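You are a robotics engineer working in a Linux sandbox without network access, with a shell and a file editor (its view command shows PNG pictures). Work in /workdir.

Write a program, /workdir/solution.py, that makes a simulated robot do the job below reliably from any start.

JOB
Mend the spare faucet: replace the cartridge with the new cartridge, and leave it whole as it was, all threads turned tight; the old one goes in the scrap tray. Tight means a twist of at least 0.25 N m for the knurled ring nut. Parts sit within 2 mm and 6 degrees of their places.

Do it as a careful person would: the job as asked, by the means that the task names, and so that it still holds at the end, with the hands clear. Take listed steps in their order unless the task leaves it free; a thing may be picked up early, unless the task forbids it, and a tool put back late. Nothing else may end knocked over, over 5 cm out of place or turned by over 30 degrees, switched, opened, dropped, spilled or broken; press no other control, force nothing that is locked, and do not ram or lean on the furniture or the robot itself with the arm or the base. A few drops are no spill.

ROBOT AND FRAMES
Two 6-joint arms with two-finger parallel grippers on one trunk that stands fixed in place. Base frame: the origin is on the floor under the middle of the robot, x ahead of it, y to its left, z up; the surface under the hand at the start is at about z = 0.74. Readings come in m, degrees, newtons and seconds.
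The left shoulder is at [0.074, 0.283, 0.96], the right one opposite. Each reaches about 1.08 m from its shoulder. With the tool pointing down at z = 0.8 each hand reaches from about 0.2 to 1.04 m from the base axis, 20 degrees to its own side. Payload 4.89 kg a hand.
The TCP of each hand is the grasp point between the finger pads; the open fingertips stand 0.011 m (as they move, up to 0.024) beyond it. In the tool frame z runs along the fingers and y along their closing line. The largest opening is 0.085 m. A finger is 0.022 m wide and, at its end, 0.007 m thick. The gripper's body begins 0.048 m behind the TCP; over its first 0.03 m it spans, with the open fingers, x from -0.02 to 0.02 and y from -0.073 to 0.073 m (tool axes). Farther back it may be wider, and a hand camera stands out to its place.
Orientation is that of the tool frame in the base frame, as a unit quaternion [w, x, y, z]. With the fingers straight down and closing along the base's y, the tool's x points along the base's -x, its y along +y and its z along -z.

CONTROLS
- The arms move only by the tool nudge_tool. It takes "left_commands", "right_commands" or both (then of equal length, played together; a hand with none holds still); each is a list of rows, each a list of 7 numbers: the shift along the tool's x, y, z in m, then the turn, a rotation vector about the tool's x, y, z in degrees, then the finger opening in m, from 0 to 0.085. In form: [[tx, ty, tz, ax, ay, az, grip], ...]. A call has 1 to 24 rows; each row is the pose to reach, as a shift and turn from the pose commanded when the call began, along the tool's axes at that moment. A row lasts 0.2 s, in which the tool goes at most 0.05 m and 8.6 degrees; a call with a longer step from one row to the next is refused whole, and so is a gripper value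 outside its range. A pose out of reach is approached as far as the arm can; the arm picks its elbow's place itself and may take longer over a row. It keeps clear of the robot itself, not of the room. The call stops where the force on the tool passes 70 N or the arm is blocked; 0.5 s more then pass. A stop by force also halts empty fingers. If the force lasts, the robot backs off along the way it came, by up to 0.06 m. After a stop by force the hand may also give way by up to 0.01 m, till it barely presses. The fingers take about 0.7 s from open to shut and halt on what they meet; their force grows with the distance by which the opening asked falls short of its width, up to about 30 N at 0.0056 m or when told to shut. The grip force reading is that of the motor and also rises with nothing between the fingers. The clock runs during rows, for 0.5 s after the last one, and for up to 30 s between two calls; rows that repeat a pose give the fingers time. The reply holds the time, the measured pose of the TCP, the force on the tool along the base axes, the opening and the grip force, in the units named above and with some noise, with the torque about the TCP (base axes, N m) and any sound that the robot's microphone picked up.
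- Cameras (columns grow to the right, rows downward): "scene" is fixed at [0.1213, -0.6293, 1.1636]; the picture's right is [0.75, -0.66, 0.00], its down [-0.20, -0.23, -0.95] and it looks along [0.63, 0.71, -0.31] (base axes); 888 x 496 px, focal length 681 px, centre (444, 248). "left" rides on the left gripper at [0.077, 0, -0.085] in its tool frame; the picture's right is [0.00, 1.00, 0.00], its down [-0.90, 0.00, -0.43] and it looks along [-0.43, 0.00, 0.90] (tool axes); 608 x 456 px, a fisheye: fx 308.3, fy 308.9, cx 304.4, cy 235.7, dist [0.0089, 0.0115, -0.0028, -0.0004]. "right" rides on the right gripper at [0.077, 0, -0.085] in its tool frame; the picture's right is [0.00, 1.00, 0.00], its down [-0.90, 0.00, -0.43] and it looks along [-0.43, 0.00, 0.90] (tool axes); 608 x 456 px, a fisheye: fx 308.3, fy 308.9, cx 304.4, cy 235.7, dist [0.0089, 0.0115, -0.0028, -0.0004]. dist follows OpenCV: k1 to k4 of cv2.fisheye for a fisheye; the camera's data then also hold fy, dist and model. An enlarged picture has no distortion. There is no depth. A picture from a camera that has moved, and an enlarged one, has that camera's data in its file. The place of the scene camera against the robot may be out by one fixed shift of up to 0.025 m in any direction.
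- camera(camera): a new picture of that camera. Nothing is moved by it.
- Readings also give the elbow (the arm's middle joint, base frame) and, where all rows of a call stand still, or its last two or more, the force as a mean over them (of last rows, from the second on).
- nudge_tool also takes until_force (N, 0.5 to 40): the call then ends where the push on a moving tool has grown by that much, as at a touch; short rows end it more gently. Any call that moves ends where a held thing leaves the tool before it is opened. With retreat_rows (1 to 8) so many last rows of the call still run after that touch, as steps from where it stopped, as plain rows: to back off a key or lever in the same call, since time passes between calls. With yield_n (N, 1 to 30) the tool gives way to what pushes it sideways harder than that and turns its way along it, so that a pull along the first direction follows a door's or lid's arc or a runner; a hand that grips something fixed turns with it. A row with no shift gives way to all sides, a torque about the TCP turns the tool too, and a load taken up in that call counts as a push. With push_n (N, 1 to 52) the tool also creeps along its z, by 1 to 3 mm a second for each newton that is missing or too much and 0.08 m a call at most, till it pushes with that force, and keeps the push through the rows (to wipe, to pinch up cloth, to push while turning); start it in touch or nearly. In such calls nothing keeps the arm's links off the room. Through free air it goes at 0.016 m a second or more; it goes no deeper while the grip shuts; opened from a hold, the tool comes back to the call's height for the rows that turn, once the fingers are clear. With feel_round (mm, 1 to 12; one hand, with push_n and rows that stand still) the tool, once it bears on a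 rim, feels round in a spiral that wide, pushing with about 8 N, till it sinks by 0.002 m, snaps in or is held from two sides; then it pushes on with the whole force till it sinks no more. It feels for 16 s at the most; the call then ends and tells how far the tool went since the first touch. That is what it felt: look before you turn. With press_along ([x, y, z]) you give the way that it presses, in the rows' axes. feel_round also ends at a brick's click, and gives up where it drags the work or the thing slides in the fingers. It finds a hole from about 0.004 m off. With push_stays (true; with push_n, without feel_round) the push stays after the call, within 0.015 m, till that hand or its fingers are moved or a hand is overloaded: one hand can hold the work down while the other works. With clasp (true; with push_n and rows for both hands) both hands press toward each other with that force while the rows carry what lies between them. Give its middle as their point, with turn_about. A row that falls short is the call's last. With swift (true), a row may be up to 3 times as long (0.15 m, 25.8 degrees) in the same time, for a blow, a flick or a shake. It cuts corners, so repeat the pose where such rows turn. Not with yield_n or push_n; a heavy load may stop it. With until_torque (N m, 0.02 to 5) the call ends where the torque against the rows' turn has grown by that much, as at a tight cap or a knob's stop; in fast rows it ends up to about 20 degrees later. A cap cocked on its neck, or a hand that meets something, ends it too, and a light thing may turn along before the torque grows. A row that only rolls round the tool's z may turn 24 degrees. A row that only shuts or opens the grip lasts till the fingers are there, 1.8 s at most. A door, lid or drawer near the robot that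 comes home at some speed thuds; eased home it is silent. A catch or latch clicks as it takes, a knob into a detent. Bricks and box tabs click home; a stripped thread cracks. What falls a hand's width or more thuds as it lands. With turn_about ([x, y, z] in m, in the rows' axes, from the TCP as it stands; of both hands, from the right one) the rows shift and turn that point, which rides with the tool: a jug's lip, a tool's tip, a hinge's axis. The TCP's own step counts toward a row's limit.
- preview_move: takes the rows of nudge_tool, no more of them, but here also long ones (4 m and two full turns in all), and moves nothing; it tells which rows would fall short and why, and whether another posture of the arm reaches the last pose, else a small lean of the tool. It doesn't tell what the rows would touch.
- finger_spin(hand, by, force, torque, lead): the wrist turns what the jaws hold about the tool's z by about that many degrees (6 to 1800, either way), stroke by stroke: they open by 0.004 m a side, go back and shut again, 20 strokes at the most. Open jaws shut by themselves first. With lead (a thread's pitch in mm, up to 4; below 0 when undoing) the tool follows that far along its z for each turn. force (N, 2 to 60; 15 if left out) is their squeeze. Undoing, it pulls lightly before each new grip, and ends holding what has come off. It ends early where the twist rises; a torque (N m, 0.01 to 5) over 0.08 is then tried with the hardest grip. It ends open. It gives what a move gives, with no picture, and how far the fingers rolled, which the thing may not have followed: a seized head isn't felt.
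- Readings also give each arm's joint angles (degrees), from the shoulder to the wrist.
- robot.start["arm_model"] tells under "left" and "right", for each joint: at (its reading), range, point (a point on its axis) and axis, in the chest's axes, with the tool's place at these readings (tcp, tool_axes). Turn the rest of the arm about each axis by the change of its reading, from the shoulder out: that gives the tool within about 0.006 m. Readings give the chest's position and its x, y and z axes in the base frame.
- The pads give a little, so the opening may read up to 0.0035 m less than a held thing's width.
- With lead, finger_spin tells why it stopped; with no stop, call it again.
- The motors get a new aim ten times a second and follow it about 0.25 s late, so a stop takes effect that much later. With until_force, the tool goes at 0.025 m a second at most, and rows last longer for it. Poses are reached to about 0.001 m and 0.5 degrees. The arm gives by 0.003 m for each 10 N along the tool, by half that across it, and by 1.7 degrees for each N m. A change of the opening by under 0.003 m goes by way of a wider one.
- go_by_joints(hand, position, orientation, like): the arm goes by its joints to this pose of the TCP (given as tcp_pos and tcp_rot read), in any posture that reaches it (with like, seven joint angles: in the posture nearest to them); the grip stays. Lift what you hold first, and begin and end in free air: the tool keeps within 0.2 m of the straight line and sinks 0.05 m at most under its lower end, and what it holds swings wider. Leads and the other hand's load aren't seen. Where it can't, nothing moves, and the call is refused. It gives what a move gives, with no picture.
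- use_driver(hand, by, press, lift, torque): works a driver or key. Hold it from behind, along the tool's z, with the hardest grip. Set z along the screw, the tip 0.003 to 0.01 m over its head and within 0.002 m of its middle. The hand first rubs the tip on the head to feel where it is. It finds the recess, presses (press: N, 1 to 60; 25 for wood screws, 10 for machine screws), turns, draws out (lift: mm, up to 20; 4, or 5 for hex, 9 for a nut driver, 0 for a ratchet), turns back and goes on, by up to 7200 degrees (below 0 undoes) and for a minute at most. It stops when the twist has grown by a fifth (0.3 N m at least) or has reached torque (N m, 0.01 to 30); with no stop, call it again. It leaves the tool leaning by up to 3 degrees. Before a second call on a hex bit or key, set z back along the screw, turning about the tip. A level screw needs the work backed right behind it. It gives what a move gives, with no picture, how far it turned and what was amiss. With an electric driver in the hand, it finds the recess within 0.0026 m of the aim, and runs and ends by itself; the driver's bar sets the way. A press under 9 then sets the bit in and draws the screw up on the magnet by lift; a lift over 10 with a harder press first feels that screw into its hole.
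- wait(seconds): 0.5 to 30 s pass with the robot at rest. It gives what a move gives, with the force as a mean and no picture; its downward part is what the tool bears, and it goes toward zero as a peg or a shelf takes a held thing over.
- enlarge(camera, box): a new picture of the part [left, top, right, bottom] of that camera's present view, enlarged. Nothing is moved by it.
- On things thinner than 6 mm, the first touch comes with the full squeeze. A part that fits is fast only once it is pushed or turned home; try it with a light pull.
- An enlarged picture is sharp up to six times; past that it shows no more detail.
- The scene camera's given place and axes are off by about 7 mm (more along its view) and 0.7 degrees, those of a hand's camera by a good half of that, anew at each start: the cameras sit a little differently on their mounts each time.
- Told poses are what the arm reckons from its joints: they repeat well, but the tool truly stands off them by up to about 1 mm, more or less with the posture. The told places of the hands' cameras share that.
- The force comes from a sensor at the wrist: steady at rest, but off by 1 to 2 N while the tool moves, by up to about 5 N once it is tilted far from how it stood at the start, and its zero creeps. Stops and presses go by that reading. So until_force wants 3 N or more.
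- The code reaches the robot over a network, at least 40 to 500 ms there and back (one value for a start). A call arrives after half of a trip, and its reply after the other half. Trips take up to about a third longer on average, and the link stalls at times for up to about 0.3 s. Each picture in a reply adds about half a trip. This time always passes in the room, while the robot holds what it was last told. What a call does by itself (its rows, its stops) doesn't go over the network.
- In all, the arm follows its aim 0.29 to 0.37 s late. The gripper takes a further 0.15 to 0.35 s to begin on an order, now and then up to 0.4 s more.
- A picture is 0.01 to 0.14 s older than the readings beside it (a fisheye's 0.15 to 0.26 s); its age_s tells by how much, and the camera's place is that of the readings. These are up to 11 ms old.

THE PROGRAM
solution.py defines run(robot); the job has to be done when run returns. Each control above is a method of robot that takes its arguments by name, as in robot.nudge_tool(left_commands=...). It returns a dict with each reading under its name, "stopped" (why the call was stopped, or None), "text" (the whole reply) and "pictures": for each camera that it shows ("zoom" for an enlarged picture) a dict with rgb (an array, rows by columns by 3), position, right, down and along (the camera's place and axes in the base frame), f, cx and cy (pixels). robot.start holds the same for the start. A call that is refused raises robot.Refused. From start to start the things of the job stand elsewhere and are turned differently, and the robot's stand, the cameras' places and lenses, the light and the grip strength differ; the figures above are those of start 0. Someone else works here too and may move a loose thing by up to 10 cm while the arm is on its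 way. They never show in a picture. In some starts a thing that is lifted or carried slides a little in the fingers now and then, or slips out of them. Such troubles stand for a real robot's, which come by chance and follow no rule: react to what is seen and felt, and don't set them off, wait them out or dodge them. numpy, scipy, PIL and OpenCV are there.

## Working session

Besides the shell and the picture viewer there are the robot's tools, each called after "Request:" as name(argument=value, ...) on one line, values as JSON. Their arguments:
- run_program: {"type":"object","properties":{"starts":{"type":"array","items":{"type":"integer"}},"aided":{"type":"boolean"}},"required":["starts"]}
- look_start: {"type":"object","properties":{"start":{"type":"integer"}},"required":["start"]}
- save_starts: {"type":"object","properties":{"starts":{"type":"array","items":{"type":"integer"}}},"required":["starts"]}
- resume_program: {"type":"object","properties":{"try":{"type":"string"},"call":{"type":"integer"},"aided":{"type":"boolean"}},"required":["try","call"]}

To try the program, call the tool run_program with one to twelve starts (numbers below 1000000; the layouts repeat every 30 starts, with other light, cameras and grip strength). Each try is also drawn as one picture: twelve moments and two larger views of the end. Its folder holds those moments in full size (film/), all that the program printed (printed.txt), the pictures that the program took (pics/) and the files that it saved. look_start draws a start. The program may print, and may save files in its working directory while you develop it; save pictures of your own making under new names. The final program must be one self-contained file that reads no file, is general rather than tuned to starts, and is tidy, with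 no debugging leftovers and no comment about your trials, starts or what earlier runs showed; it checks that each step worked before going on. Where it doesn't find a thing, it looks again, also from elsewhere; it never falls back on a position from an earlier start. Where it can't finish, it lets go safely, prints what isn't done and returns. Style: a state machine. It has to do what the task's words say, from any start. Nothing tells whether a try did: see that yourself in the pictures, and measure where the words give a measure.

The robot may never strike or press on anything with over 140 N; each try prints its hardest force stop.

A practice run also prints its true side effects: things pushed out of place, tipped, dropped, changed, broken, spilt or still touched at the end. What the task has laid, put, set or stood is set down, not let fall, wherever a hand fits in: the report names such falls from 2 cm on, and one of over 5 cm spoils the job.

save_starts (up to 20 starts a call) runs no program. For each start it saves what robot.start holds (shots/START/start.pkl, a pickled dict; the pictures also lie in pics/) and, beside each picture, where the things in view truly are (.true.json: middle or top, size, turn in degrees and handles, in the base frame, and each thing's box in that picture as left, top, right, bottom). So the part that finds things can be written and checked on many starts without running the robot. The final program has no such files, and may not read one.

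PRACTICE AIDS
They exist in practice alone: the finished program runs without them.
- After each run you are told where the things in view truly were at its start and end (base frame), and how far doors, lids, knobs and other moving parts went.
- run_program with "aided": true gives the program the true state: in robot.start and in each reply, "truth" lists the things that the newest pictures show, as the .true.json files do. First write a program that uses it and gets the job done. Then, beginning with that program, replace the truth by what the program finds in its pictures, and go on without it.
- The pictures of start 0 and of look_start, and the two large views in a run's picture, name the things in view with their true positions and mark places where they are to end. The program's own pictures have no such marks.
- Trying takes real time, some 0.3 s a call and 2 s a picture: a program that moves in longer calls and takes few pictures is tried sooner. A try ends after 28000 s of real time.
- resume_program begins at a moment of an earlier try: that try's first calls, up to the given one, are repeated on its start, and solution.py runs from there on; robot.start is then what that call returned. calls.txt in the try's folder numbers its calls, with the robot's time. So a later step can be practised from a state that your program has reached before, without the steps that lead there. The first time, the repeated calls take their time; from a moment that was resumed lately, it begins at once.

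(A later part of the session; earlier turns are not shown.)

Request:
run_program(starts=[2,5,6,9,10,12,15,17], aided=true)

```text
start 2: the program ran to its end; ended at 340 s after 232 calls; force stops 0; side effects: none; picture: runs/019_start2/film.png
truly, at the start (base frame, m): spare faucet middle [0.555, 0.028, 0.796], turned -94.0 degrees; new cartridge middle [0.693, 0.107, 0.775], turned 102.0 degrees; faucet dome middle [0.598, 0.025, 0.857], turned -94.0 degrees; faucet lever middle [0.565, 0.027, 0.889], turned -94.0 degrees; scrap tray top [0.655, -0.282, 0.744], turned -83.0 degrees; parts tray middle [0.632, 0.349, 0.746], turned -82.0 degrees; scrap tray middle [0.655, -0.282, 0.75], turned -83.0 degrees; spare faucet leaflet middle [0.873, -0.079, 0.873], turned -94.0 degrees
truly, at the end (base frame, m): spare faucet middle [0.555, 0.028, 0.796], turned -94.0 degrees; new cartridge middle [0.597, 0.025, 0.859], turned 86.0 degrees; faucet dome middle [0.598, 0.025, 0.857], turned -95.0 degrees; faucet lever middle [0.565, 0.028, 0.889], turned -94.0 degrees; cartridge middle [0.656, -0.283, 0.779], turned -90.0 degrees; scrap tray top [0.655, -0.282, 0.744], turned -83.0 degrees; spare faucet leaflet middle [0.873, -0.079, 0.873], turned -94.0 degrees; scrap tray middle [0.655, -0.282, 0.75], turned -83.0 degrees; parts tray middle [0.632, 0.349, 0.746], turned -82.0 degrees
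 [0.598, 0.024, 0.921] -67.0 -> [0.598, 0.025, 0.855] -82.0 0
press t 265.4 p [0.5979 0.0253 0.8686] yaw -3.9 F [-2.4, 1.6, 10.5] T [0.27, 0.08, -0.02] w 0.0479 g 40.5
tighten [0.37, 0.26, 0.2] [-2.2, 1.5, 9.8]
tighten [0.27, 0.08, -0.01] [-0.6, 2.8, 8.9]
tighten [0.16, 0.1, 0.12] [-0.4, 2.9, 7.4]
tighten [0.54, 0.26, 0.34] [0.0, 2.4, 8.1]
tighten [0.69, 0.08, 0.46] [2.3, 0.6, 5.8]
   drift [-0.4  0.6 -0.5] -0.0
{'name': 'knurled ring nut', 'centre': [0.598, 0.025, 0.855], 'size': [0.047, 0.047, 0.018], 'yaw': -85.0, 'tilt': 0, 'foot_top_z': [0.846, 0.864]}
   drift [-0.3 -0.1  0.8] 0.0
grip faucet dome t 295.6 p [0.4313 0.0193 0.7675] yaw -0.0 F [-0.2, 0.2, 0.4] T [0.01, -0.03, 0.01] w 0.0521 g 41.0
   in hand fit faucet dome faucet dome [ 0.9 -0.2 10.5] yaw 0 tilt 0
      ! t 307.1 p [0.5983 0.0253 0.8677] yaw -4.2 F [1.4, 1.2, -0.2] T [-0.06, -0.02, 0.01] w 0.0521 g 40.6
   > heard: snap
   > stopped in row 11 (left hand): the force on the tool changed by as much as was asked; the commanded pose now lies on the row's line, as far along as the tool got
seated t 307.1 p [0.5983 0.0253 0.8677] yaw -4.2 F [1.4, 1.2, -0.2] T [-0.06, -0.02, 0.01] w 0.0521 g 40.6
pressed t 308.4 p [0.5982 0.0253 0.8677] yaw -4.2 F [0.9, 3.8, 8.7] T [-0.02, 0.1, -0.01] w 0.0521 g 40.7
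   drift [-0.9 -0.6  0. ] -0.5
   MOVED None faucet dome [0.597, 0.025, 0.924] -94.0 -> [0.598, 0.025, 0.857] -95.0 0
{'name': 'faucet dome', 'centre': [0.598, 0.025, 0.857], 'size': [0.052, 0.052, 0.033], 'yaw': -95.0, 'tilt': 0, 'foot_top_z': [0.84, 0.873]}
   drift [-0.2 -0.6  0.8] -0.0
grip faucet lever t 323.4 p [0.4606 0.1399 0.7641] yaw -0.0 F [-0.3, 0.8, 2.4] T [-0.05, 0.05, 0.01] w 0.0437 g 40.1
   in hand fit faucet lever faucet lever [32.6 -0.3 13.5] yaw 0 tilt 0
      ! t 333.1 p [0.5975 0.0252 0.9023] yaw -3.7 F [-0.3, 0.5, -1.9] T [-0.15, -0.02, 0.01] w 0.0437 g 40.3
   > heard: snap
   > stopped in row 11 (left hand): the force on the tool changed by as much as was asked; the commanded pose now lies on the row's line, as far along as the tool got
seated t 333.1 p [0.5975 0.0252 0.9023] yaw -3.7 F [-0.3, 0.5, -1.9] T [-0.15, -0.02, 0.01] w 0.0437 g 40.3
pressed t 334.5 p [0.5975 0.0252 0.9023] yaw -3.7 F [-2.5, 1.4, 8.0] T [-0.02, 0.06, 0.01] w 0.0437 g 40.1
   MOVED None faucet lever [0.565, 0.027, 0.921] -94.0 -> [0.565, 0.028, 0.889] -94.0 0
{'name': 'faucet lever', 'centre': [0.565, 0.028, 0.889], 'size': [0.044, 0.11, 0.022], 'yaw': -94.0, 'tilt': 0, 'foot_top_z': [0.878, 0.9]}

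start 5: the program ran to its end; ended at 386 s after 226 calls; force stops 0; side effects: none; picture: runs/019_start5/film.png
truly, at the start (base frame, m): spare faucet middle [0.607, 0.097, 0.796], turned -83.0 degrees; new cartridge middle [0.774, 0.38, 0.779], turned 12.0 degrees; faucet dome middle [0.649, 0.102, 0.857], turned -83.0 degrees; faucet lever middle [0.616, 0.099, 0.889], turned -83.0 degrees; scrap tray top [0.84, -0.277, 0.744], turned -92.0 degrees; parts tray middle [0.704, 0.471, 0.746], turned -77.0 degrees
truly, at the end (base frame, m): spare faucet middle [0.607, 0.097, 0.796], turned -83.0 degrees; new cartridge middle [0.649, 0.102, 0.859], turned 97.0 degrees; faucet dome middle [0.649, 0.102, 0.857], turned -83.0 degrees; faucet lever middle [0.617, 0.098, 0.889], turned -83.0 degrees; cartridge middle [0.84, -0.276, 0.779], turned -90.0 degrees; scrap tray top [0.84, -0.277, 0.744], turned -92.0 degrees; spare faucet leaflet middle [0.933, 0.059, 0.873], turned -95.0 degrees; dish soap bar middle [0.655, -0.65, 0.748], turned -87.0 degrees; parts tray middle [0.704, 0.471, 0.746], turned -77.0 degrees
 0.0584 g 0.0
   drift [0.5 0.  0.7] -0.3
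   MOVED None knurled ring nut [0.65, 0.101, 0.921] -54.0 -> [0.649, 0.102, 0.855] -65.0 0
press t 307.7 p [0.6496 0.1025 0.8698] yaw 6.5 F [0.3, 1.8, 10.0] T [0.24, 0.06, -0.08] w 0.0475 g 33.7
tighten [0.06, 0.07, 0.01] [-0.2, 2.3, 9.3]
tighten [0.38, 0.26, 0.2] [-1.7, 1.3, 10.2]
tighten [0.48, 0.47, 0.14] [-0.1, 2.8, 7.8]
   drift [-1.2  0.  -0.2] 0.3
{'name': 'knurled ring nut', 'centre': [0.649, 0.102, 0.855], 'size': [0.047, 0.047, 0.018], 'yaw': -69.0, 'tilt': 0, 'foot_top_z': [0.846, 0.864]}
   drift [ 0.6  0.4 -1.3] -0.0
grip faucet dome t 335.2 p [0.4295 0.0205 0.7681] yaw -0.0 F [0.3, -0.3, 0.1] T [0.08, 0.05, 0.01] w 0.0521 g 34.6
   drift [-0.4  0.1  1.2] -0.2
   in hand fit faucet dome faucet dome [-0.2 -0.3 11.2] yaw -1 tilt 1
      ! t 348.2 p [0.6493 0.1021 0.8679] yaw 7.3 F [-1.0, 0.0, -1.1] T [0.35, -0.08, 0.0] w 0.0521 g 34.8
   > heard: snap
   > stopped in row 11 (left hand): the force on the tool changed by as much as was asked; the commanded pose now lies on the row's line, as far along as the tool got
seated t 348.2 p [0.6493 0.1021 0.8679] yaw 7.3 F [-1.0, 0.0, -1.1] T [0.35, -0.08, 0.0] w 0.0521 g 34.8
pressed t 349.7 p [0.6493 0.1021 0.8679] yaw 7.3 F [-4.0, 2.9, 8.8] T [0.33, 0.22, 0.0] w 0.0521 g 34.7
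   MOVED None faucet dome [0.649, 0.102, 0.925] -84.0 -> [0.649, 0.102, 0.857] -83.0 0
{'name': 'faucet dome', 'centre': [0.649, 0.102, 0.857], 'size': [0.052, 0.052, 0.033], 'yaw': -83.0, 'tilt': 0, 'foot_top_z': [0.84, 0.873]}
grip faucet lever t 366.7 p [0.4605 0.1403 0.7638] yaw -0.0 F [0.4, -0.6, 0.2] T [0.11, 0.06, 0.03] w 0.0436 g 34.6
   drift [-0.4 -0.7  0.7] -0.1
   in hand fit faucet lever faucet lever [33.2 -0.6 12.5] yaw 0 tilt 0
      ! t 377.7 p [0.6498 0.1024 0.9017] yaw 6.9 F [0.3, -0.5, -2.5] T [0.04, 0.01, 0.01] w 0.0436 g 34.9
   > heard: snap
   > stopped in row 11 (left hand): the force on the tool changed by as much as was asked; the commanded pose now lies on the row's line, as far along as the tool got
seated t 377.7 p [0.6498 0.1024 0.9017] yaw 6.9 F [0.3, -0.5, -2.5] T [0.04, 0.01, 0.01] w 0.0436 g 34.9
pressed t 379.2 p [0.6498 0.1024 0.9017] yaw 6.7 F [-1.4, 0.8, 7.7] T [0.03, 0.19, 0.01] w 0.0436 g 35.4
   drift [-0.8 -0.4  0.2] -0.2
   MOVED None faucet lever [0.616, 0.097, 0.923] -83.0 -> [0.617, 0.098, 0.889] -83.0 0
{'name': 'faucet lever', 'centre': [0.617, 0.098, 0.889], 'size': [0.044, 0.11, 0.022], 'yaw': -83.0, 'tilt': 0, 'foot_top_z': [0.878, 0.9]}

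start 6: the program ran to its end; ended at 346 s after 226 calls; force stops 0; side effects: none; picture: runs/019_start6/film.png
truly, at the start (base frame, m): spare faucet middle [0.759, -0.029, 0.796], turned -107.0 degrees; new cartridge middle [0.637, 0.267, 0.779], turned -140.0 degrees; faucet dome middle [0.799, -0.042, 0.857], turned -107.0 degrees; faucet lever middle [0.768, -0.032, 0.889], turned -107.0 degrees; scrap tray top [0.778, -0.298, 0.744], turned -112.0 degrees
truly, at the end (base frame, m): spare faucet middle [0.759, -0.029, 0.796], turned -107.0 degrees; faucet dome middle [0.799, -0.042, 0.857], turned -107.0 degrees; faucet lever middle [0.768, -0.032, 0.889], turned -107.0 degrees; cartridge middle [0.777, -0.298, 0.779], turned -90.0 degrees; scrap tray top [0.778, -0.298, 0.744], turned -112.0 degrees; spare faucet leaflet middle [1.015, -0.075, 0.873], turned -91.0 degrees; scrap tray middle [0.778, -0.298, 0.75], turned -112.0 degrees
> [0.799, -0.042, 0.855] -108.0 0
press t 272.8 p [ 0.7991 -0.0417  0.8692] yaw -17.1 F [-0.9, 0.3, 7.1] T [0.44, 0.04, -0.14] w 0.0472 g 45.0
tighten [0.37, 0.3, 0.02] [-1.5, 1.0, 7.7]
tighten [0.51, 0.26, 0.17] [-1.7, 0.4, 6.2]
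tighten [0.67, 0.41, 0.46] [-1.4, 0.5, 6.1]
   drift [0.4 0.7 0.1] -0.1
{'name': 'knurled ring nut', 'centre': [0.799, -0.042, 0.855], 'size': [0.047, 0.047, 0.018], 'yaw': -115.0, 'tilt': 0, 'foot_top_z': [0.846, 0.864]}
   drift [-0.5 -1.2  1. ] 0.0
grip faucet dome t 297.0 p [0.4299 0.0194 0.7682] yaw -0.0 F [0.7, 0.4, 0.2] T [-0.06, 0.11, 0.02] w 0.052 g 44.4
   drift [ 1.3  1.  -1.2] 0.3
   in hand fit faucet dome faucet dome [ 1.   0.1 10.8] yaw 0 tilt 0
      ! t 310.2 p [ 0.8    -0.0417  0.8681] yaw -17.2 F [1.8, -0.8, -0.7] T [-0.05, 0.07, 0.02] w 0.052 g 44.4
   > heard: snap
   > stopped in row 11 (left hand): the force on the tool changed by as much as was asked; the commanded pose now lies on the row's line, as far along as the tool got
seated t 310.2 p [ 0.8    -0.0417  0.8681] yaw -17.2 F [1.8, -0.8, -0.7] T [-0.05, 0.07, 0.02] w 0.052 g 44.4
pressed t 311.5 p [ 0.7999 -0.0417  0.8681] yaw -17.2 F [2.8, -1.7, 6.5] T [0.07, 0.14, 0.03] w 0.052 g 43.5
   drift [-1.   0.2  0.7] -0.2
   MOVED None faucet dome [0.8, -0.04, 0.923] -107.0 -> [0.799, -0.042, 0.857] -107.0 0
{'name': 'faucet dome', 'centre': [0.799, -0.042, 0.857], 'size': [0.052, 0.052, 0.033], 'yaw': -107.0, 'tilt': 0, 'foot_top_z': [0.84, 0.873]}
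   drift [-0.4 -0.6  0.8] -0.1
grip faucet lever t 327.8 p [0.4593 0.1391 0.7641] yaw -0.6 F [0.4, 0.0, -0.3] T [0.0, 0.06, 0.0] w 0.0435 g 44.3
   drift [ 1.4  1.5 -1. ] 0.3
   in hand fit faucet lever faucet lever [33.4  0.3 13.1] yaw -1 tilt 0
      ! t 338.7 p [ 0.7999 -0.0416  0.9018] yaw -15.7 F [0.1, 0.7, -1.5] T [-0.14, 0.06, 0.02] w 0.0435 g 44.5
   > heard: snap
   > stopped in row 11 (left hand): the force on the tool changed by as much as was asked; the commanded pose now lies on the row's line, as far along as the tool got
seated t 338.7 p [ 0.7999 -0.0416  0.9018] yaw -15.7 F [0.1, 0.7, -1.5] T [-0.14, 0.06, 0.02] w 0.0435 g 44.5
pressed t 340.1 p [ 0.7998 -0.0416  0.9018] yaw -15.7 F [3.0, -0.7, 5.8] T [-0.09, 0.18, 0.02] w 0.0435 g 44.4
   drift [-0.6  0.1  0.6] -0.1
   MOVED None faucet lever [0.769, -0.03, 0.921] -108.0 -> [0.768, -0.032, 0.889] -107.0 0
{'name': 'faucet lever', 'centre': [0.768, -0.032, 0.889], 'size': [0.044, 0.11, 0.022], 'yaw': -107.0, 'tilt': 0, 'foot_top_z': [0.878, 0.9]}

start 9: the program ran to its end; ended at 448 s after 238 calls; force stops 0; side effects: none; picture: runs/019_start9/film.png
truly, at the start (base frame, m): spare faucet middle [0.775, -0.021, 0.796], turned -51.0 degrees; new cartridge middle [0.652, 0.355, 0.779], turned 129.0 degrees; faucet dome middle [0.808, 0.006, 0.857], turned -51.0 degrees; faucet lever middle [0.782, -0.015, 0.889], turned -51.0 degrees; scrap tray top [0.937, -0.331, 0.744], turned -60.0 degrees; parts tray middle [0.765, 0.329, 0.746], turned -103.0 degrees
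truly, at the end (base frame, m): spare faucet middle [0.775, -0.021, 0.796], turned -51.0 degrees; faucet dome middle [0.808, 0.006, 0.857], turned -51.0 degrees; faucet lever middle [0.782, -0.015, 0.889], turned -51.0 degrees; cartridge middle [0.937, -0.331, 0.779], turned -90.0 degrees; scrap tray top [0.937, -0.331, 0.744], turned -60.0 degrees; spare faucet leaflet middle [1.069, -0.007, 0.873], turned -89.0 degrees; parts tray middle [0.765, 0.329, 0.746], turned -103.0 degrees; scrap tray middle [0.937, -0.331, 0.75], turned -60.0 degrees
0.01] w 0.0481 g 31.4
tighten [0.38, 0.27, 0.17] [-3.6, 4.5, 11.4]
tighten [0.33, 0.25, 0.11] [-4.5, 4.4, 9.5]
tighten [0.31, 0.16, 0.05] [-3.8, 4.4, 7.8]
tighten [0.17, 0.07, -0.08] [-3.8, 4.5, 7.6]
tighten [0.16, 0.16, -0.03] [-3.1, 3.9, 5.9]
tighten [0.41, 0.06, 0.06] [-1.6, 3.7, 6.9]
tighten [0.59, 0.52, 0.35] [0.1, 0.7, 5.1]
{'name': 'knurled ring nut', 'centre': [0.808, 0.006, 0.855], 'size': [0.047, 0.047, 0.018], 'yaw': -3.0, 'tilt': 0, 'foot_top_z': [0.846, 0.864]}
   drift [-0.1 -0.9 -0.3] 0.1
grip faucet dome t 387.4 p [0.4287 0.0197 0.7682] yaw 0.1 F [-0.1, 0.9, 0.6] T [-0.12, -0.01, 0.0] w 0.0525 g 31.7
   drift [-0.6  0.5  0.3] -0.5
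   in hand fit faucet dome faucet dome [-1.   0.4 11.3] yaw -1 tilt 1
      ! t 402.3 p [0.8074 0.0055 0.8681] yaw 39.2 F [-1.5, 2.1, -0.1] T [-0.04, 0.03, 0.01] w 0.0525 g 31.8
   > heard: snap
   > stopped in row 11 (left hand): the force on the tool changed by as much as was asked; the commanded pose now lies on the row's line, as far along as the tool got
seated t 402.3 p [0.8074 0.0055 0.8681] yaw 39.2 F [-1.5, 2.1, -0.1] T [-0.04, 0.03, 0.01] w 0.0525 g 31.8
pressed t 403.9 p [0.8074 0.0055 0.8681] yaw 39.2 F [-6.9, 3.9, 8.0] T [-0.04, 0.13, 0.03] w 0.0525 g 31.6
   drift [1.1 0.2 0.2] 0.2
   MOVED None faucet dome [0.808, 0.007, 0.924] -52.0 -> [0.808, 0.006, 0.857] -51.0 0
{'name': 'faucet dome', 'centre': [0.808, 0.006, 0.857], 'size': [0.052, 0.052, 0.033], 'yaw': -51.0, 'tilt': 0, 'foot_top_z': [0.84, 0.873]}
   drift [-0.9 -2.  -1.2] 0.2
grip faucet lever t 424.7 p [0.4593 0.1386 0.7642] yaw 0.2 F [-0.4, 1.4, 0.5] T [-0.19, -0.01, 0.01] w 0.0437 g 31.6
   drift [-0.2  0.5  1.3] 0.0
   in hand fit faucet lever faucet lever [32.8  2.  14.6] yaw -3 tilt 3
      ! t 437.9 p [0.8078 0.0059 0.9019] yaw 41.9 F [-1.9, 2.0, -0.9] T [-0.25, 0.11, 0.03] w 0.0437 g 31.4
   > heard: snap
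   > stopped in row 11 (left hand): the force on the tool changed by as much as was asked; the commanded pose now lies on the row's line, as far along as the tool got
seated t 437.9 p [0.8078 0.0059 0.9019] yaw 41.9 F [-1.9, 2.0, -0.9] T [-0.25, 0.11, 0.03] w 0.0437 g 31.4
pressed t 439.7 p [0.8078 0.0058 0.9019] yaw 42.1 F [-4.3, 4.8, 6.9] T [-0.19, 0.2, 0.03] w 0.0437 g 31.1
   drift [0.8 0.3 0.8] 0.1
   MOVED None faucet lever [0.781, -0.013, 0.922] -54.0 -> [0.782, -0.015, 0.889] -51.0 0
{'name': 'faucet lever', 'centre': [0.782, -0.015, 0.889], 'size': [0.044, 0.11, 0.022], 'yaw': -51.0, 'tilt': 0, 'foot_top_z': [0.878, 0.9]}

start 10: the program ran to its end; ended at 336 s after 232 calls; force stops 0; side effects: none; picture: runs/019_start10/film.png
truly, at the start (base frame, m): spare faucet middle [0.649, -0.095, 0.796], turned -72.0 degrees; new cartridge middle [0.598, 0.331, 0.779], turned 85.0 degrees; faucet dome middle [0.689, -0.082, 0.857], turned -72.0 degrees; faucet lever middle [0.658, -0.092, 0.889], turned -72.0 degrees; scrap tray top [0.694, -0.367, 0.744], turned -117.0 degrees; scrap tray middle [0.694, -0.367, 0.75], turned -117.0 degrees
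truly, at the end (base frame, m): spare faucet middle [0.649, -0.094, 0.796], turned -72.0 degrees; faucet dome middle [0.69, -0.081, 0.857], turned -72.0 degrees; faucet lever middle [0.658, -0.092, 0.889], turned -72.0 degrees; cartridge middle [0.694, -0.367, 0.779], turned -90.0 degrees; scrap tray top [0.694, -0.367, 0.744], turned -117.0 degrees; spare faucet leaflet middle [0.941, -0.138, 0.873], turned -84.0 degrees; scrap tray middle [0.694, -0.367, 0.75], turned -117.0 degrees
.855] -29.0 0
press t 260.7 p [ 0.6896 -0.081   0.8689] yaw 17.9 F [-0.3, -1.8, 9.2] T [-0.06, -0.1, -0.01] w 0.0472 g 27.1
tighten [0.18, 0.07, 0.08] [-0.1, -2.1, 9.4]
tighten [0.3, 0.22, 0.11] [0.6, -3.3, 8.6]
tighten [0.41, 0.33, 0.18] [1.2, -2.9, 9.2]
tighten [0.5, 0.34, 0.28] [1.4, -3.1, 8.4]
tighten [0.64, 0.53, 0.29] [-0.3, -3.3, 8.8]
{'name': 'knurled ring nut', 'centre': [0.69, -0.081, 0.855], 'size': [0.047, 0.047, 0.018], 'yaw': -40.0, 'tilt': 0, 'foot_top_z': [0.846, 0.864]}
   drift [-0.6 -1.4 -1.4] 0.3
grip faucet dome t 290.5 p [0.4288 0.0191 0.7679] yaw -0.2 F [-0.1, 0.3, 0.6] T [0.0, -0.04, 0.02] w 0.0521 g 27.6
   drift [-0.4 -0.   0.9] -0.3
   in hand fit faucet dome faucet dome [-0.   0.  10.9] yaw 0 tilt 1
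      ! t 302.6 p [ 0.6896 -0.0817  0.8681] yaw 18.2 F [-0.7, 2.2, 0.1] T [0.08, -0.01, 0.01] w 0.0521 g 27.5
   > heard: snap
   > stopped in row 11 (left hand): the force on the tool changed by as much as was asked; the commanded pose now lies on the row's line, as far along as the tool got
seated t 302.6 p [ 0.6896 -0.0817  0.8681] yaw 18.2 F [-0.7, 2.2, 0.1] T [0.08, -0.01, 0.01] w 0.0521 g 27.5
pressed t 303.9 p [ 0.6896 -0.0816  0.868 ] yaw 18.2 F [-1.1, 1.4, 7.5] T [0.37, 0.12, 0.02] w 0.0521 g 27.6
   MOVED None faucet dome [0.689, -0.081, 0.925] -72.0 -> [0.69, -0.081, 0.857] -72.0 0
{'name': 'faucet dome', 'centre': [0.69, -0.081, 0.857], 'size': [0.052, 0.052, 0.033], 'yaw': -72.0, 'tilt': 0, 'foot_top_z': [0.84, 0.873]}
   drift [ 0.9  0.1 -1.6] -0.1
grip faucet lever t 318.8 p [0.4597 0.1389 0.7642] yaw -0.1 F [0.3, 0.0, 0.0] T [0.04, 0.03, 0.0] w 0.0436 g 27.6
   drift [-0.   0.4  2.1] -0.1
   in hand fit faucet lever faucet lever [33.7  1.1 13.1] yaw -1 tilt 0
      ! t 329.1 p [ 0.6898 -0.081   0.9022] yaw 19.0 F [1.1, -0.1, -2.1] T [0.05, 0.02, 0.03] w 0.0436 g 27.7
   > heard: snap
   > stopped in row 11 (left hand): the force on the tool changed by as much as was asked; the commanded pose now lies on the row's line, as far along as the tool got
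seated t 329.1 p [ 0.6898 -0.081   0.9022] yaw 19.0 F [1.1, -0.1, -2.1] T [0.05, 0.02, 0.03] w 0.0436 g 27.7
pressed t 330.4 p [ 0.6898 -0.0811  0.9022] yaw 19.0 F [-0.8, 0.7, 7.0] T [0.16, 0.12, 0.01] w 0.0436 g 28.0
   drift [-0.6 -0.1  0.9] 0.1
   MOVED None faucet lever [0.657, -0.09, 0.924] -73.0 -> [0.658, -0.092, 0.889] -72.0 0
{'name': 'faucet lever', 'centre': [0.658, -0.092, 0.889], 'size': [0.044, 0.11, 0.022], 'yaw': -72.0, 'tilt': 0, 'foot_top_z': [0.878, 0.9]}

start 12: the program ran to its end; ended at 374 s after 235 calls; force stops 0; side effects: none; picture: runs/019_start12/film.png
truly, at the start (base frame, m): spare faucet middle [0.623, 0.052, 0.796], turned -71.0 degrees; new cartridge middle [0.568, 0.336, 0.779], turned -32.0 degrees; faucet dome middle [0.664, 0.066, 0.857], turned -71.0 degrees; faucet lever middle [0.632, 0.055, 0.889], turned -71.0 degrees; scrap tray top [0.746, -0.345, 0.744], turned -79.0 degrees; parts tray middle [0.703, 0.416, 0.746], turned -88.0 degrees; scrap tray middle [0.746, -0.345, 0.75], turned -79.0 degrees; spare faucet leaflet middle [0.883, -0.041, 0.873], turned -93.0 degrees
truly, at the end (base frame, m): spare faucet middle [0.623, 0.052, 0.796], turned -71.0 degrees; new cartridge middle [0.664, 0.066, 0.859], turned -71.0 degrees; knurled ring nut middle [0.664, 0.066, 0.855], turned -43.0 degrees; faucet dome middle [0.664, 0.066, 0.857], turned -71.0 degrees; faucet lever middle [0.455, 0.154, 0.751], turned -101.0 degrees; cartridge middle [0.747, -0.345, 0.779], turned -90.0 degrees; scrap tray top [0.746, -0.345, 0.744], turned -79.0 degrees; spare faucet leaflet middle [0.892, -0.045, 0.873], turned -93.0 degrees; scrap tray middle [0.746, -0.345, 0.75], turned -79.0 degrees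; dish soap bar middle [0.605, -0.7, 0.748], turned -87.0 degrees
now the measured one
screw t 276.3 p [0.6633 0.0663 0.867 ] yaw -40.1 F [0.3, 1.2, 0.3] T [-0.14, -0.14, -0.1] w 0.0475 g 10.1
free t 280.2 p [0.663  0.0664 0.8692] yaw 19.1 F [-0.2, 1.1, 0.0] T [-0.17, -0.04, 0.01] w 0.0583 g 0.0
   MOVED None knurled ring nut [0.664, 0.066, 0.921] -28.0 -> [0.664, 0.066, 0.855] -34.0 0
press t 284.8 p [0.6632 0.066  0.8694] yaw 18.8 F [-3.0, 2.7, 9.8] T [-0.15, 0.03, -0.01] w 0.048 g 24.9
tighten [0.22, 0.15, 0.1] [-2.7, 2.5, 8.9]
tighten [0.12, 0.07, 0.05] [-2.0, 2.4, 8.7]
tighten [0.14, 0.11, 0.02] [-2.3, 1.7, 8.6]
tighten [0.29, 0.22, 0.08] [-1.8, 1.1, 5.2]
tighten [0.43, 0.32, 0.21] [-1.7, 1.7, 6.3]
tighten [0.55, 0.46, 0.1] [-3.0, 2.1, 6.2]
{'name': 'knurled ring nut', 'centre': [0.664, 0.066, 0.855], 'size': [0.047, 0.047, 0.018], 'yaw': -43.0, 'tilt': 0, 'foot_top_z': [0.846, 0.864]}
grip faucet dome t 320.9 p [0.4295 0.0198 0.7673] yaw -0.2 F [-0.2, 1.3, 0.3] T [-0.19, -0.02, 0.01] w 0.0521 g 24.7
   drift [-0.5 -1.5  0.3] -0.2
   in hand fit faucet dome faucet dome [-1.4  0.2 11.3] yaw 0 tilt 0
      ! t 333.3 p [0.6629 0.0659 0.8674] yaw 18.8 F [1.0, 3.2, -1.4] T [-0.15, 0.0, 0.0] w 0.0521 g 25.0
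   > heard: snap
   > stopped in row 11 (left hand): the force on the tool changed by as much as was asked; the commanded pose now lies on the row's line, as far along as the tool got
seated t 333.3 p [0.6629 0.0659 0.8674] yaw 18.8 F [1.0, 3.2, -1.4] T [-0.15, 0.0, 0.0] w 0.0521 g 25.0
pressed t 334.8 p [0.6628 0.0658 0.8674] yaw 18.8 F [-0.6, 4.5, 8.2] T [-0.11, 0.03, 0.0] w 0.0521 g 25.0
   drift [-0.9 -1.   0.8] -0.2
   MOVED None faucet dome [0.664, 0.065, 0.924] -71.0 -> [0.664, 0.066, 0.857] -71.0 0
{'name': 'faucet dome', 'centre': [0.664, 0.066, 0.857], 'size': [0.052, 0.052, 0.033], 'yaw': -71.0, 'tilt': 0, 'foot_top_z': [0.84, 0.873]}
grip faucet lever t 354.6 p [0.461  0.1403 0.7661] yaw -0.3 F [-1.7, 1.4, 5.9] T [-0.09, -0.1, 0.02] w 0.0293 g 10.6
   drift [ 0.  -1.4 -0.6] -0.4
   in hand fit faucet lever faucet lever [168.7 151.1 183.6] yaw -30 tilt 0
seated t 366.6 p [ 0.8388 -0.0171  0.8984] yaw 48.8 F [-0.3, 1.0, 0.4] T [-0.16, -0.05, 0.02] w 0.0293 g 10.7
pressed t 368.0 p [ 0.8388 -0.0169  0.8933] yaw 48.8 F [-0.3, 0.5, -0.2] T [-0.09, -0.03, 0.0] w 0.0293 g 11.2
   MOVED None spare faucet leaflet [0.883, -0.041, 0.873] -93.0 -> [0.892, -0.045, 0.873] -93.0 0
{'name': 'faucet lever', 'centre': [0.455, 0.154, 0.751], 'size': [0.044, 0.11, 0.022], 'yaw': -101.0, 'tilt': 0, 'foot_top_z': [0.74, 0.762]}

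start 15: the program ran to its end; ended at 368 s after 232 calls; force stops 0; side effects: none; picture: runs/019_start15/film.png
truly, at the start (base frame, m): spare faucet middle [0.632, 0.171, 0.796], turned -102.0 degrees; new cartridge middle [0.612, 0.361, 0.779], turned -105.0 degrees; faucet dome middle [0.674, 0.162, 0.857], turned -102.0 degrees; faucet lever middle [0.642, 0.169, 0.889], turned -102.0 degrees; cartridge middle [0.674, 0.162, 0.859], turned -102.0 degrees; scrap tray top [0.679, -0.033, 0.744], turned 5.0 degrees; scrap tray middle [0.679, -0.033, 0.75], turned 5.0 degrees; spare faucet leaflet middle [0.901, -0.034, 0.873], turned -95.0 degrees
truly, at the end (base frame, m): spare faucet middle [0.633, 0.171, 0.796], turned -103.0 degrees; new cartridge middle [0.674, 0.162, 0.859], turned -103.0 degrees; faucet dome middle [0.674, 0.162, 0.858], turned -103.0 degrees; faucet lever middle [0.642, 0.169, 0.889], turned -103.0 degrees; cartridge middle [0.677, -0.034, 0.779], turned -89.0 degrees; scrap tray top [0.679, -0.033, 0.744], turned 5.0 degrees; scrap tray middle [0.679, -0.033, 0.75], turned 5.0 degrees; spare faucet leaflet middle [0.901, -0.034, 0.873], turned -95.0 degrees; parts tray middle [0.753, 0.454, 0.746], turned -88.0 degrees; dish soap bar middle [0.655, -0.65, 0.748], turned -87.0 degrees
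 10.0]
tighten [0.13, 0.03, 0.2] [-1.1, -0.6, 7.4]
tighten [0.37, 0.03, 0.25] [-2.3, 0.9, 9.1]
tighten [0.53, 0.33, 0.02] [-2.5, -0.5, 6.9]
tighten [0.6, 0.54, 0.38] [-2.1, -0.4, 5.5]
{'name': 'knurled ring nut', 'centre': [0.674, 0.162, 0.855], 'size': [0.047, 0.047, 0.018], 'yaw': -115.0, 'tilt': 0, 'foot_top_z': [0.846, 0.864]}
grip faucet dome t 320.6 p [0.4301 0.0202 0.7677] yaw 0.0 F [-0.5, 0.0, 1.1] T [0.06, -0.1, 0.01] w 0.0519 g 35.0
   drift [-0.6  0.8  0.1] 0.4
   in hand fit faucet dome faucet dome [-0.2 -0.2 11.1] yaw 0 tilt 1
      ! t 330.4 p [0.6745 0.1618 0.89  ] yaw -13.1 F [-0.9, -0.1, -0.4] T [0.08, -0.02, 0.01] w 0.0519 g 35.5
   > stopped in row 13 (left hand): the force on the tool changed by as much as was asked; the commanded pose now lies on the row's line, as far along as the tool got
      ! t 331.8 p [0.6743 0.1618 0.8895] yaw -13.1 F [-0.4, 0.3, -0.3] T [0.0, -0.05, 0.01] w 0.0519 g 35.5
   > stopped in row 4 (left hand): the force on the tool changed by as much as was asked; the commanded pose now lies on the row's line, as far along as the tool got
seated t 331.8 p [0.6743 0.1618 0.8895] yaw -13.1 F [-0.4, 0.3, -0.3] T [0.0, -0.05, 0.01] w 0.0519 g 35.5
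pressed t 333.2 p [0.6742 0.1619 0.8846] yaw -13.1 F [0.3, 0.0, 0.0] T [0.01, 0.06, 0.01] w 0.0519 g 35.6
   MOVED None faucet dome [0.674, 0.162, 0.924] -103.0 -> [0.674, 0.162, 0.858] -103.0 0
{'name': 'faucet dome', 'centre': [0.674, 0.162, 0.858], 'size': [0.052, 0.052, 0.033], 'yaw': -103.0, 'tilt': 0, 'foot_top_z': [0.841, 0.874]}
grip faucet lever t 349.6 p [0.4613 0.1405 0.7637] yaw -1.0 F [0.0, -0.3, 0.3] T [0.06, -0.01, 0.01] w 0.0436 g 35.7
   in hand fit faucet lever faucet lever [33.2  0.4 12.9] yaw 0 tilt 0
      ! t 360.2 p [0.6749 0.1616 0.902 ] yaw -13.0 F [-0.2, -0.5, -1.7] T [0.17, -0.06, 0.0] w 0.0436 g 36.0
   > heard: snap
   > stopped in row 11 (left hand): the force on the tool changed by as much as was asked; the commanded pose now lies on the row's line, as far along as the tool got
seated t 360.2 p [0.6749 0.1616 0.902 ] yaw -13.0 F [-0.2, -0.5, -1.7] T [0.17, -0.06, 0.0] w 0.0436 g 36.0
pressed t 361.7 p [0.6749 0.1616 0.902 ] yaw -13.0 F [-2.3, 0.4, 7.9] T [0.15, 0.06, 0.0] w 0.0436 g 35.9
   drift [-0.3  0.   0.8] 0.0
   MOVED None faucet lever [0.642, 0.169, 0.922] -103.0 -> [0.642, 0.169, 0.889] -103.0 0
{'name': 'faucet lever', 'centre': [0.642, 0.169, 0.889], 'size': [0.044, 0.11, 0.022], 'yaw': -103.0, 'tilt': 0, 'foot_top_z': [0.878, 0.9]}

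start 17: the program ran to its end; ended at 129 s after 88 calls; force stops 0; side effects: none; picture: runs/019_start17/film.png
truly, at the start (base frame, m): spare faucet middle [0.603, -0.025, 0.796], turned -31.0 degrees; new cartridge middle [0.673, 0.355, 0.779], turned 85.0 degrees; faucet dome middle [0.625, 0.011, 0.857], turned -31.0 degrees; faucet lever middle [0.608, -0.017, 0.889], turned -31.0 degrees; cartridge middle [0.625, 0.011, 0.859], turned -31.0 degrees; scrap tray top [0.693, -0.313, 0.744], turned -75.0 degrees; scrap tray middle [0.693, -0.313, 0.75], turned -75.0 degrees; parts tray middle [0.683, 0.33, 0.746], turned -98.0 degrees; spare faucet leaflet middle [0.929, -0.06, 0.873], turned -92.0 degrees
truly, at the end (base frame, m): spare faucet middle [0.603, -0.025, 0.796], turned -31.0 degrees; new cartridge middle [0.673, 0.355, 0.779], turned 85.0 degrees; knurled ring nut middle [0.522, -0.042, 0.757], turned 4.0 degrees; faucet dome middle [0.43, 0.02, 0.757], turned -90.0 degrees; faucet lever middle [0.427, 0.14, 0.751], turned -89.0 degrees; cartridge middle [0.625, 0.011, 0.859], turned -31.0 degrees; scrap tray top [0.693, -0.313, 0.744], turned -75.0 degrees; scrap tray middle [0.693, -0.313, 0.75], turned -75.0 degrees; spare faucet leaflet middle [0.929, -0.06, 0.873], turned -92.0 degrees
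ged by as much as was asked; the commanded pose now lies on the row's line, as far along as the tool got
   in hand left faucet lever faucet lever [32.5 -0.3 13.8] yaw 1 tilt 0
grip faucet dome t 46.1 p [0.6254 0.0114 0.8686] yaw 59.2 F [-0.1, 0.2, 0.2] T [-0.02, -0.02, 0.02] w 0.0521 g 41.5
      ! t 47.4 p [0.6251 0.0118 0.9353] yaw 59.2 F [-0.4, 0.0, -0.9] T [0.02, -0.05, -0.01] w 0.0521 g 41.1
   > heard: pop
   in hand set faucet dome faucet dome [ 0.5  0.4 12. ] yaw 0 tilt 0
      ! t 55.1 p [0.4298 0.0194 0.7687] yaw -0.1 F [-0.3, -0.2, 0.2] T [0.02, -0.08, 0.02] w 0.0521 g 41.8
   > stopped in row 9 (left hand): the force on the tool changed by as much as was asked; the commanded pose now lies on the row's line, as far along as the tool got
   in hand left faucet dome faucet dome [-0.2  0.6 11.7] yaw 0 tilt 0
   drift [0.1 1.1 0.3] 0.2
grip knurled ring nut t 67.6 p [0.6251 0.011  0.8692] yaw 59.2 F [0.7, -0.4, 1.4] T [0.3, 0.58, 0.01] w 0.0471 g 41.9
break t 75.9 p [0.6253 0.0115 0.8692] yaw -176.1 F [-3.1, 1.7, 9.5] T [0.07, 0.11, -0.11] w 0.0481 g 41.5
break t 77.1 p [0.6253 0.0115 0.8692] yaw -172.2 F [-2.0, 1.1, 9.3] T [0.11, 0.14, -0.07] w 0.0481 g 41.4
break t 78.2 p [0.6253 0.0115 0.8693] yaw -168.1 F [-1.1, 0.8, 7.4] T [0.03, 0.05, -0.05] w 0.0481 g 41.1
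undo t 82.7 p [0.6255 0.0115 0.87  ] yaw 130.1 F [0.1, 1.4, 1.5] T [0.11, -0.12, -0.03] w 0.0481 g 41.1
undo t 93.2 p [0.6257 0.0114 0.8713] yaw 129.9 F [0.5, 0.3, 0.4] T [0.06, -0.06, -0.03] w 0.0481 g 41.6
undo t 103.5 p [0.6254 0.0115 0.8729] yaw 130.1 F [2.1, 1.7, 0.2] T [0.01, -0.01, -0.05] w 0.0477 g 40.9
pull t 104.8 p [0.6254 0.0116 0.8729] yaw 130.3 F [3.6, 1.2, -4.4] T [-0.04, 0.01, -0.04] w 0.0477 g 41.0
undo t 115.8 p [0.6253 0.0115 0.8739] yaw 130.2 F [-0.6, -0.3, 0.6] T [0.04, -0.1, 0.0] w 0.0471 g 41.3
pull t 117.1 p [0.6253 0.0114 0.8765] yaw 130.2 F [-0.1, 0.3, -0.7] T [-0.04, 0.0, -0.01] w 0.0471 g 41.6
      ! t 123.9 p [ 0.4334 -0.0984  0.9286] yaw 0.2 F [-0.6, -0.6, 0.1] T [0.08, -0.07, 0.01] w 0.0 g 33.6
   > heard: thud
   > stopped in row 10 (left hand): the held thing left the tool; the commanded pose is now the measured one
dropped knurled ring nut at [ 0.4334 -0.0984  0.9286]
   MOVED None knurled ring nut [0.625, 0.011, 0.855] -31.0 -> [0.522, -0.042, 0.757] 4.0 20
{'name': 'knurled ring nut', 'centre': [0.522, -0.042, 0.757], 'size': [0.047, 0.047, 0.018], 'yaw': 4.0, 'tilt': 20, 'foot_top_z': [0.737, 0.777]}
   drift [ 0.9 -0.3  1. ] 0.2
LOST knurled ring nut
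```

```bash
cd /workdir; for s in 2 5 6 9 10 12 15 17; do echo == $s; grep "in hand set\|in hand tray\|in hand fit\|MOVED\|dropped" runs/019_start$s/printed.txt | grep -v "0\.9[12][0-9]\] -\?[0-9.]* ->\|0\.89[0-9]\] -\?[0-9.]* ->" | sed 's/faucet //g; s/knurled ring //g; s/in hand //; s/  */ /g' | awk '{printf "%s |", $0}'; echo; done; grep -n -B3 -A1 "grip faucet lever t 354" runs/019_start12/printed.txt | cut -c1-200; tail -22 runs/019_start12/calls.txt | head -10
```

```text
== 2
 set lever lever [32.9 -0.1 13.2] yaw 0 tilt 0 | set dome dome [-0.7 0.2 10.8] yaw 0 tilt 0 | set nut nut [ 0.6 0.6 14.1] yaw 27 tilt 0 | tray cartridge [-0.5 -0.7 39.4] yaw -1 tilt 0 | fit new cartridge new cartridge [-0.1 -0.1 39.9] yaw 180 tilt 0 | fit nut nut [ 0.3 -0. 13.6] yaw 27 tilt 0 | fit dome dome [ 0.9 -0.2 10.5] yaw 0 tilt 0 | fit lever lever [32.6 -0.3 13.5] yaw 0 tilt 0 |
== 5
 set lever lever [33.1 -0.1 12.9] yaw 0 tilt 0 | set dome dome [ 0.2 -0.1 11.5] yaw 0 tilt 0 | set nut nut [ 0.3 0.1 13.9] yaw 30 tilt 0 | tray cartridge [ 0.1 0.8 39.7] yaw 0 tilt 0 | fit new cartridge new cartridge [ 1. 0.3 40.2] yaw -180 tilt 0 | fit nut nut [ 0.3 -0.2 14. ] yaw 29 tilt 0 | fit dome dome [-0.2 -0.3 11.2] yaw -1 tilt 1 | fit lever lever [33.2 -0.6 12.5] yaw 0 tilt 0 |
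== 6
 set lever lever [33.3 0.1 13.9] yaw -1 tilt 0 | set dome dome [-0. -0.2 11.7] yaw -1 tilt 0 | set nut nut [-2. -0.4 15. ] yaw 10 tilt 0 | tray cartridge [ 0.6 0.4 43.3] yaw 0 tilt 0 | fit new cartridge new cartridge [-0.3 -0.2 41. ] yaw 0 tilt 0 | fit nut nut [ 0.6 0. 13.9] yaw 10 tilt 0 | fit dome dome [ 1. 0.1 10.8] yaw 0 tilt 0 | fit lever lever [33.4 0.3 13.1] yaw -1 tilt 0 |
== 9
 set lever lever [34.3 0.7 13.7] yaw 0 tilt 0 | set dome dome [ 0.9 0.4 12.1] yaw 0 tilt 0 | set nut nut [-1.6 0. 13.9] yaw 64 tilt 0 | tray cartridge [ 0.4 -0.2 39.9] yaw 0 tilt 0 | fit new cartridge new cartridge [-0.3 0.4 39. ] yaw 180 tilt 0 | fit nut nut [ 0.3 0.2 13.9] yaw 65 tilt 0 | fit dome dome [-1. 0.4 11.3] yaw -1 tilt 1 | fit lever lever [32.8 2. 14.6] yaw -3 tilt 3 |
== 10
 set lever lever [33.3 0.6 12.7] yaw 0 tilt 0 | set dome dome [ 1.1 -0.4 11.6] yaw -1 tilt 0 | set nut nut [-0.4 0.2 14.5] yaw 52 tilt 0 | tray cartridge [-0.2 0.3 39.5] yaw 0 tilt 0 | fit new cartridge new cartridge [ 0.7 0.1 40. ] yaw 180 tilt 0 | fit nut nut [ 0.5 0.6 14.6] yaw 49 tilt 0 | fit dome dome [-0. 0. 10.9] yaw 0 tilt 1 | fit lever lever [33.7 1.1 13.1] yaw -1 tilt 0 |
== 12
 set lever lever [31.9 -0.2 12.3] yaw 0 tilt 0 | set dome dome [-0.4 0.4 12. ] yaw 0 tilt 0 | set nut nut [ 0.2 0.1 14.6] yaw 43 tilt 0 | tray cartridge [-0.9 0.6 39.9] yaw 0 tilt 0 | fit new cartridge new cartridge [-0.7 0.3 39.9] yaw 1 tilt 0 | fit nut nut [-0.4 0.6 14. ] yaw 43 tilt 0 | fit dome dome [-1.4 0.2 11.3] yaw 0 tilt 0 | fit lever lever [168.7 151.1 183.6] yaw -30 tilt 0 | MOVED None spare leaflet [0.883, -0.041, 0.873] -93.0 -> [0.892, -0.045, 0.873] -93.0 0 |
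== 15
 set lever lever [32.2 0.6 12.6] yaw -1 tilt 0 | set dome dome [-0. 0.1 11.1] yaw 0 tilt 0 | set nut nut [-0.2 0.3 13.8] yaw 4 tilt 0 | tray cartridge [ 1. -0.6 39.5] yaw 0 tilt 1 | fit new cartridge new cartridge [-0.2 0.4 40.2] yaw 0 tilt 0 | fit nut nut [ 1.4 0.4 14. ] yaw 4 tilt 0 | fit dome dome [-0.2 -0.2 11.1] yaw 0 tilt 1 | fit lever lever [33.2 0.4 12.9] yaw 0 tilt 0 |
== 17
 set lever lever [33.9 -1. 13.6] yaw 1 tilt 2 | set dome dome [ 0.5 0.4 12. ] yaw 0 tilt 0 |dropped nut at [ 0.4334 -0.0984 0.9286] | MOVED None nut [0.625, 0.011, 0.855] -31.0 -> [0.522, -0.042, 0.757] 4.0 20 |
77-   drift [-0.9 -1.   0.8] -0.2
78-   MOVED None faucet dome [0.664, 0.065, 0.924] -71.0 -> [0.664, 0.066, 0.857] -71.0 0
79-{'name': 'faucet dome', 'centre': [0.664, 0.066, 0.857], 'size': [0.052, 0.052, 0.033], 'yaw': -71.0, 'tilt': 0, 'foot_top_z': [0.84, 0.873]}
80:grip faucet lever t 354.6 p [0.461  0.1403 0.7661] yaw -0.3 F [-1.7, 1.4, 5.9] T [-0.09, -0.1, 0.02] w 0.0293 g 10.6
81-   drift [ 0.  -1.4 -0.6] -0.4
214 340.6 s wait
215 340.8 s enlarge
216 344.1 s nudge_tool
217 345.3 s wait
218 345.5 s camera
219 346.8 s wait
220 347.0 s enlarge
221 348.8 s nudge_tool
222 354.6 s nudge_tool
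223 358.2 s nudge_tool
```

```bash
cd /workdir; cat > lg.py <<'E'
import pickle, cv2, numpy as np, glob
from PIL import Image, ImageDraw
def load(run):
    L = pickle.load(open(f'/workdir/runs/{run}/log.pkl','rb'))
    for e in L:
        e['pic']['rgb'] = cv2.imdecode(e['pic']['rgb'], 1); e['run'] = run
    return L
def sheet(items, cols, w, out='/workdir/pics/m.png'):
    ims=[]
    for lab, a in items:
        i=Image.fromarray(a); i=i.resize((w,int(i.height*w/i.width)),Image.LANCZOS); ImageDraw.Draw(i).text((3,3),str(lab),fill=(255,255,0)); ims.append(i)
    rows=[ims[i:i+cols] for i in range(0,len(ims),cols)]
    M=Image.new('RGB',(cols*w,sum(max(i.height for i in r) for r in rows))); y=0
    for r in rows:
        for k,i in enumerate(r): M.paste(i,(k*w,y))
        y+=max(i.height for i in r)
    M.save(out)
E
python3 -c "
from lg import *
L=load('019_start12'); sheet([(e['tag'],e['pic']['rgb']) for e in L],7,285); print(len(L))"
```

```text
35
```

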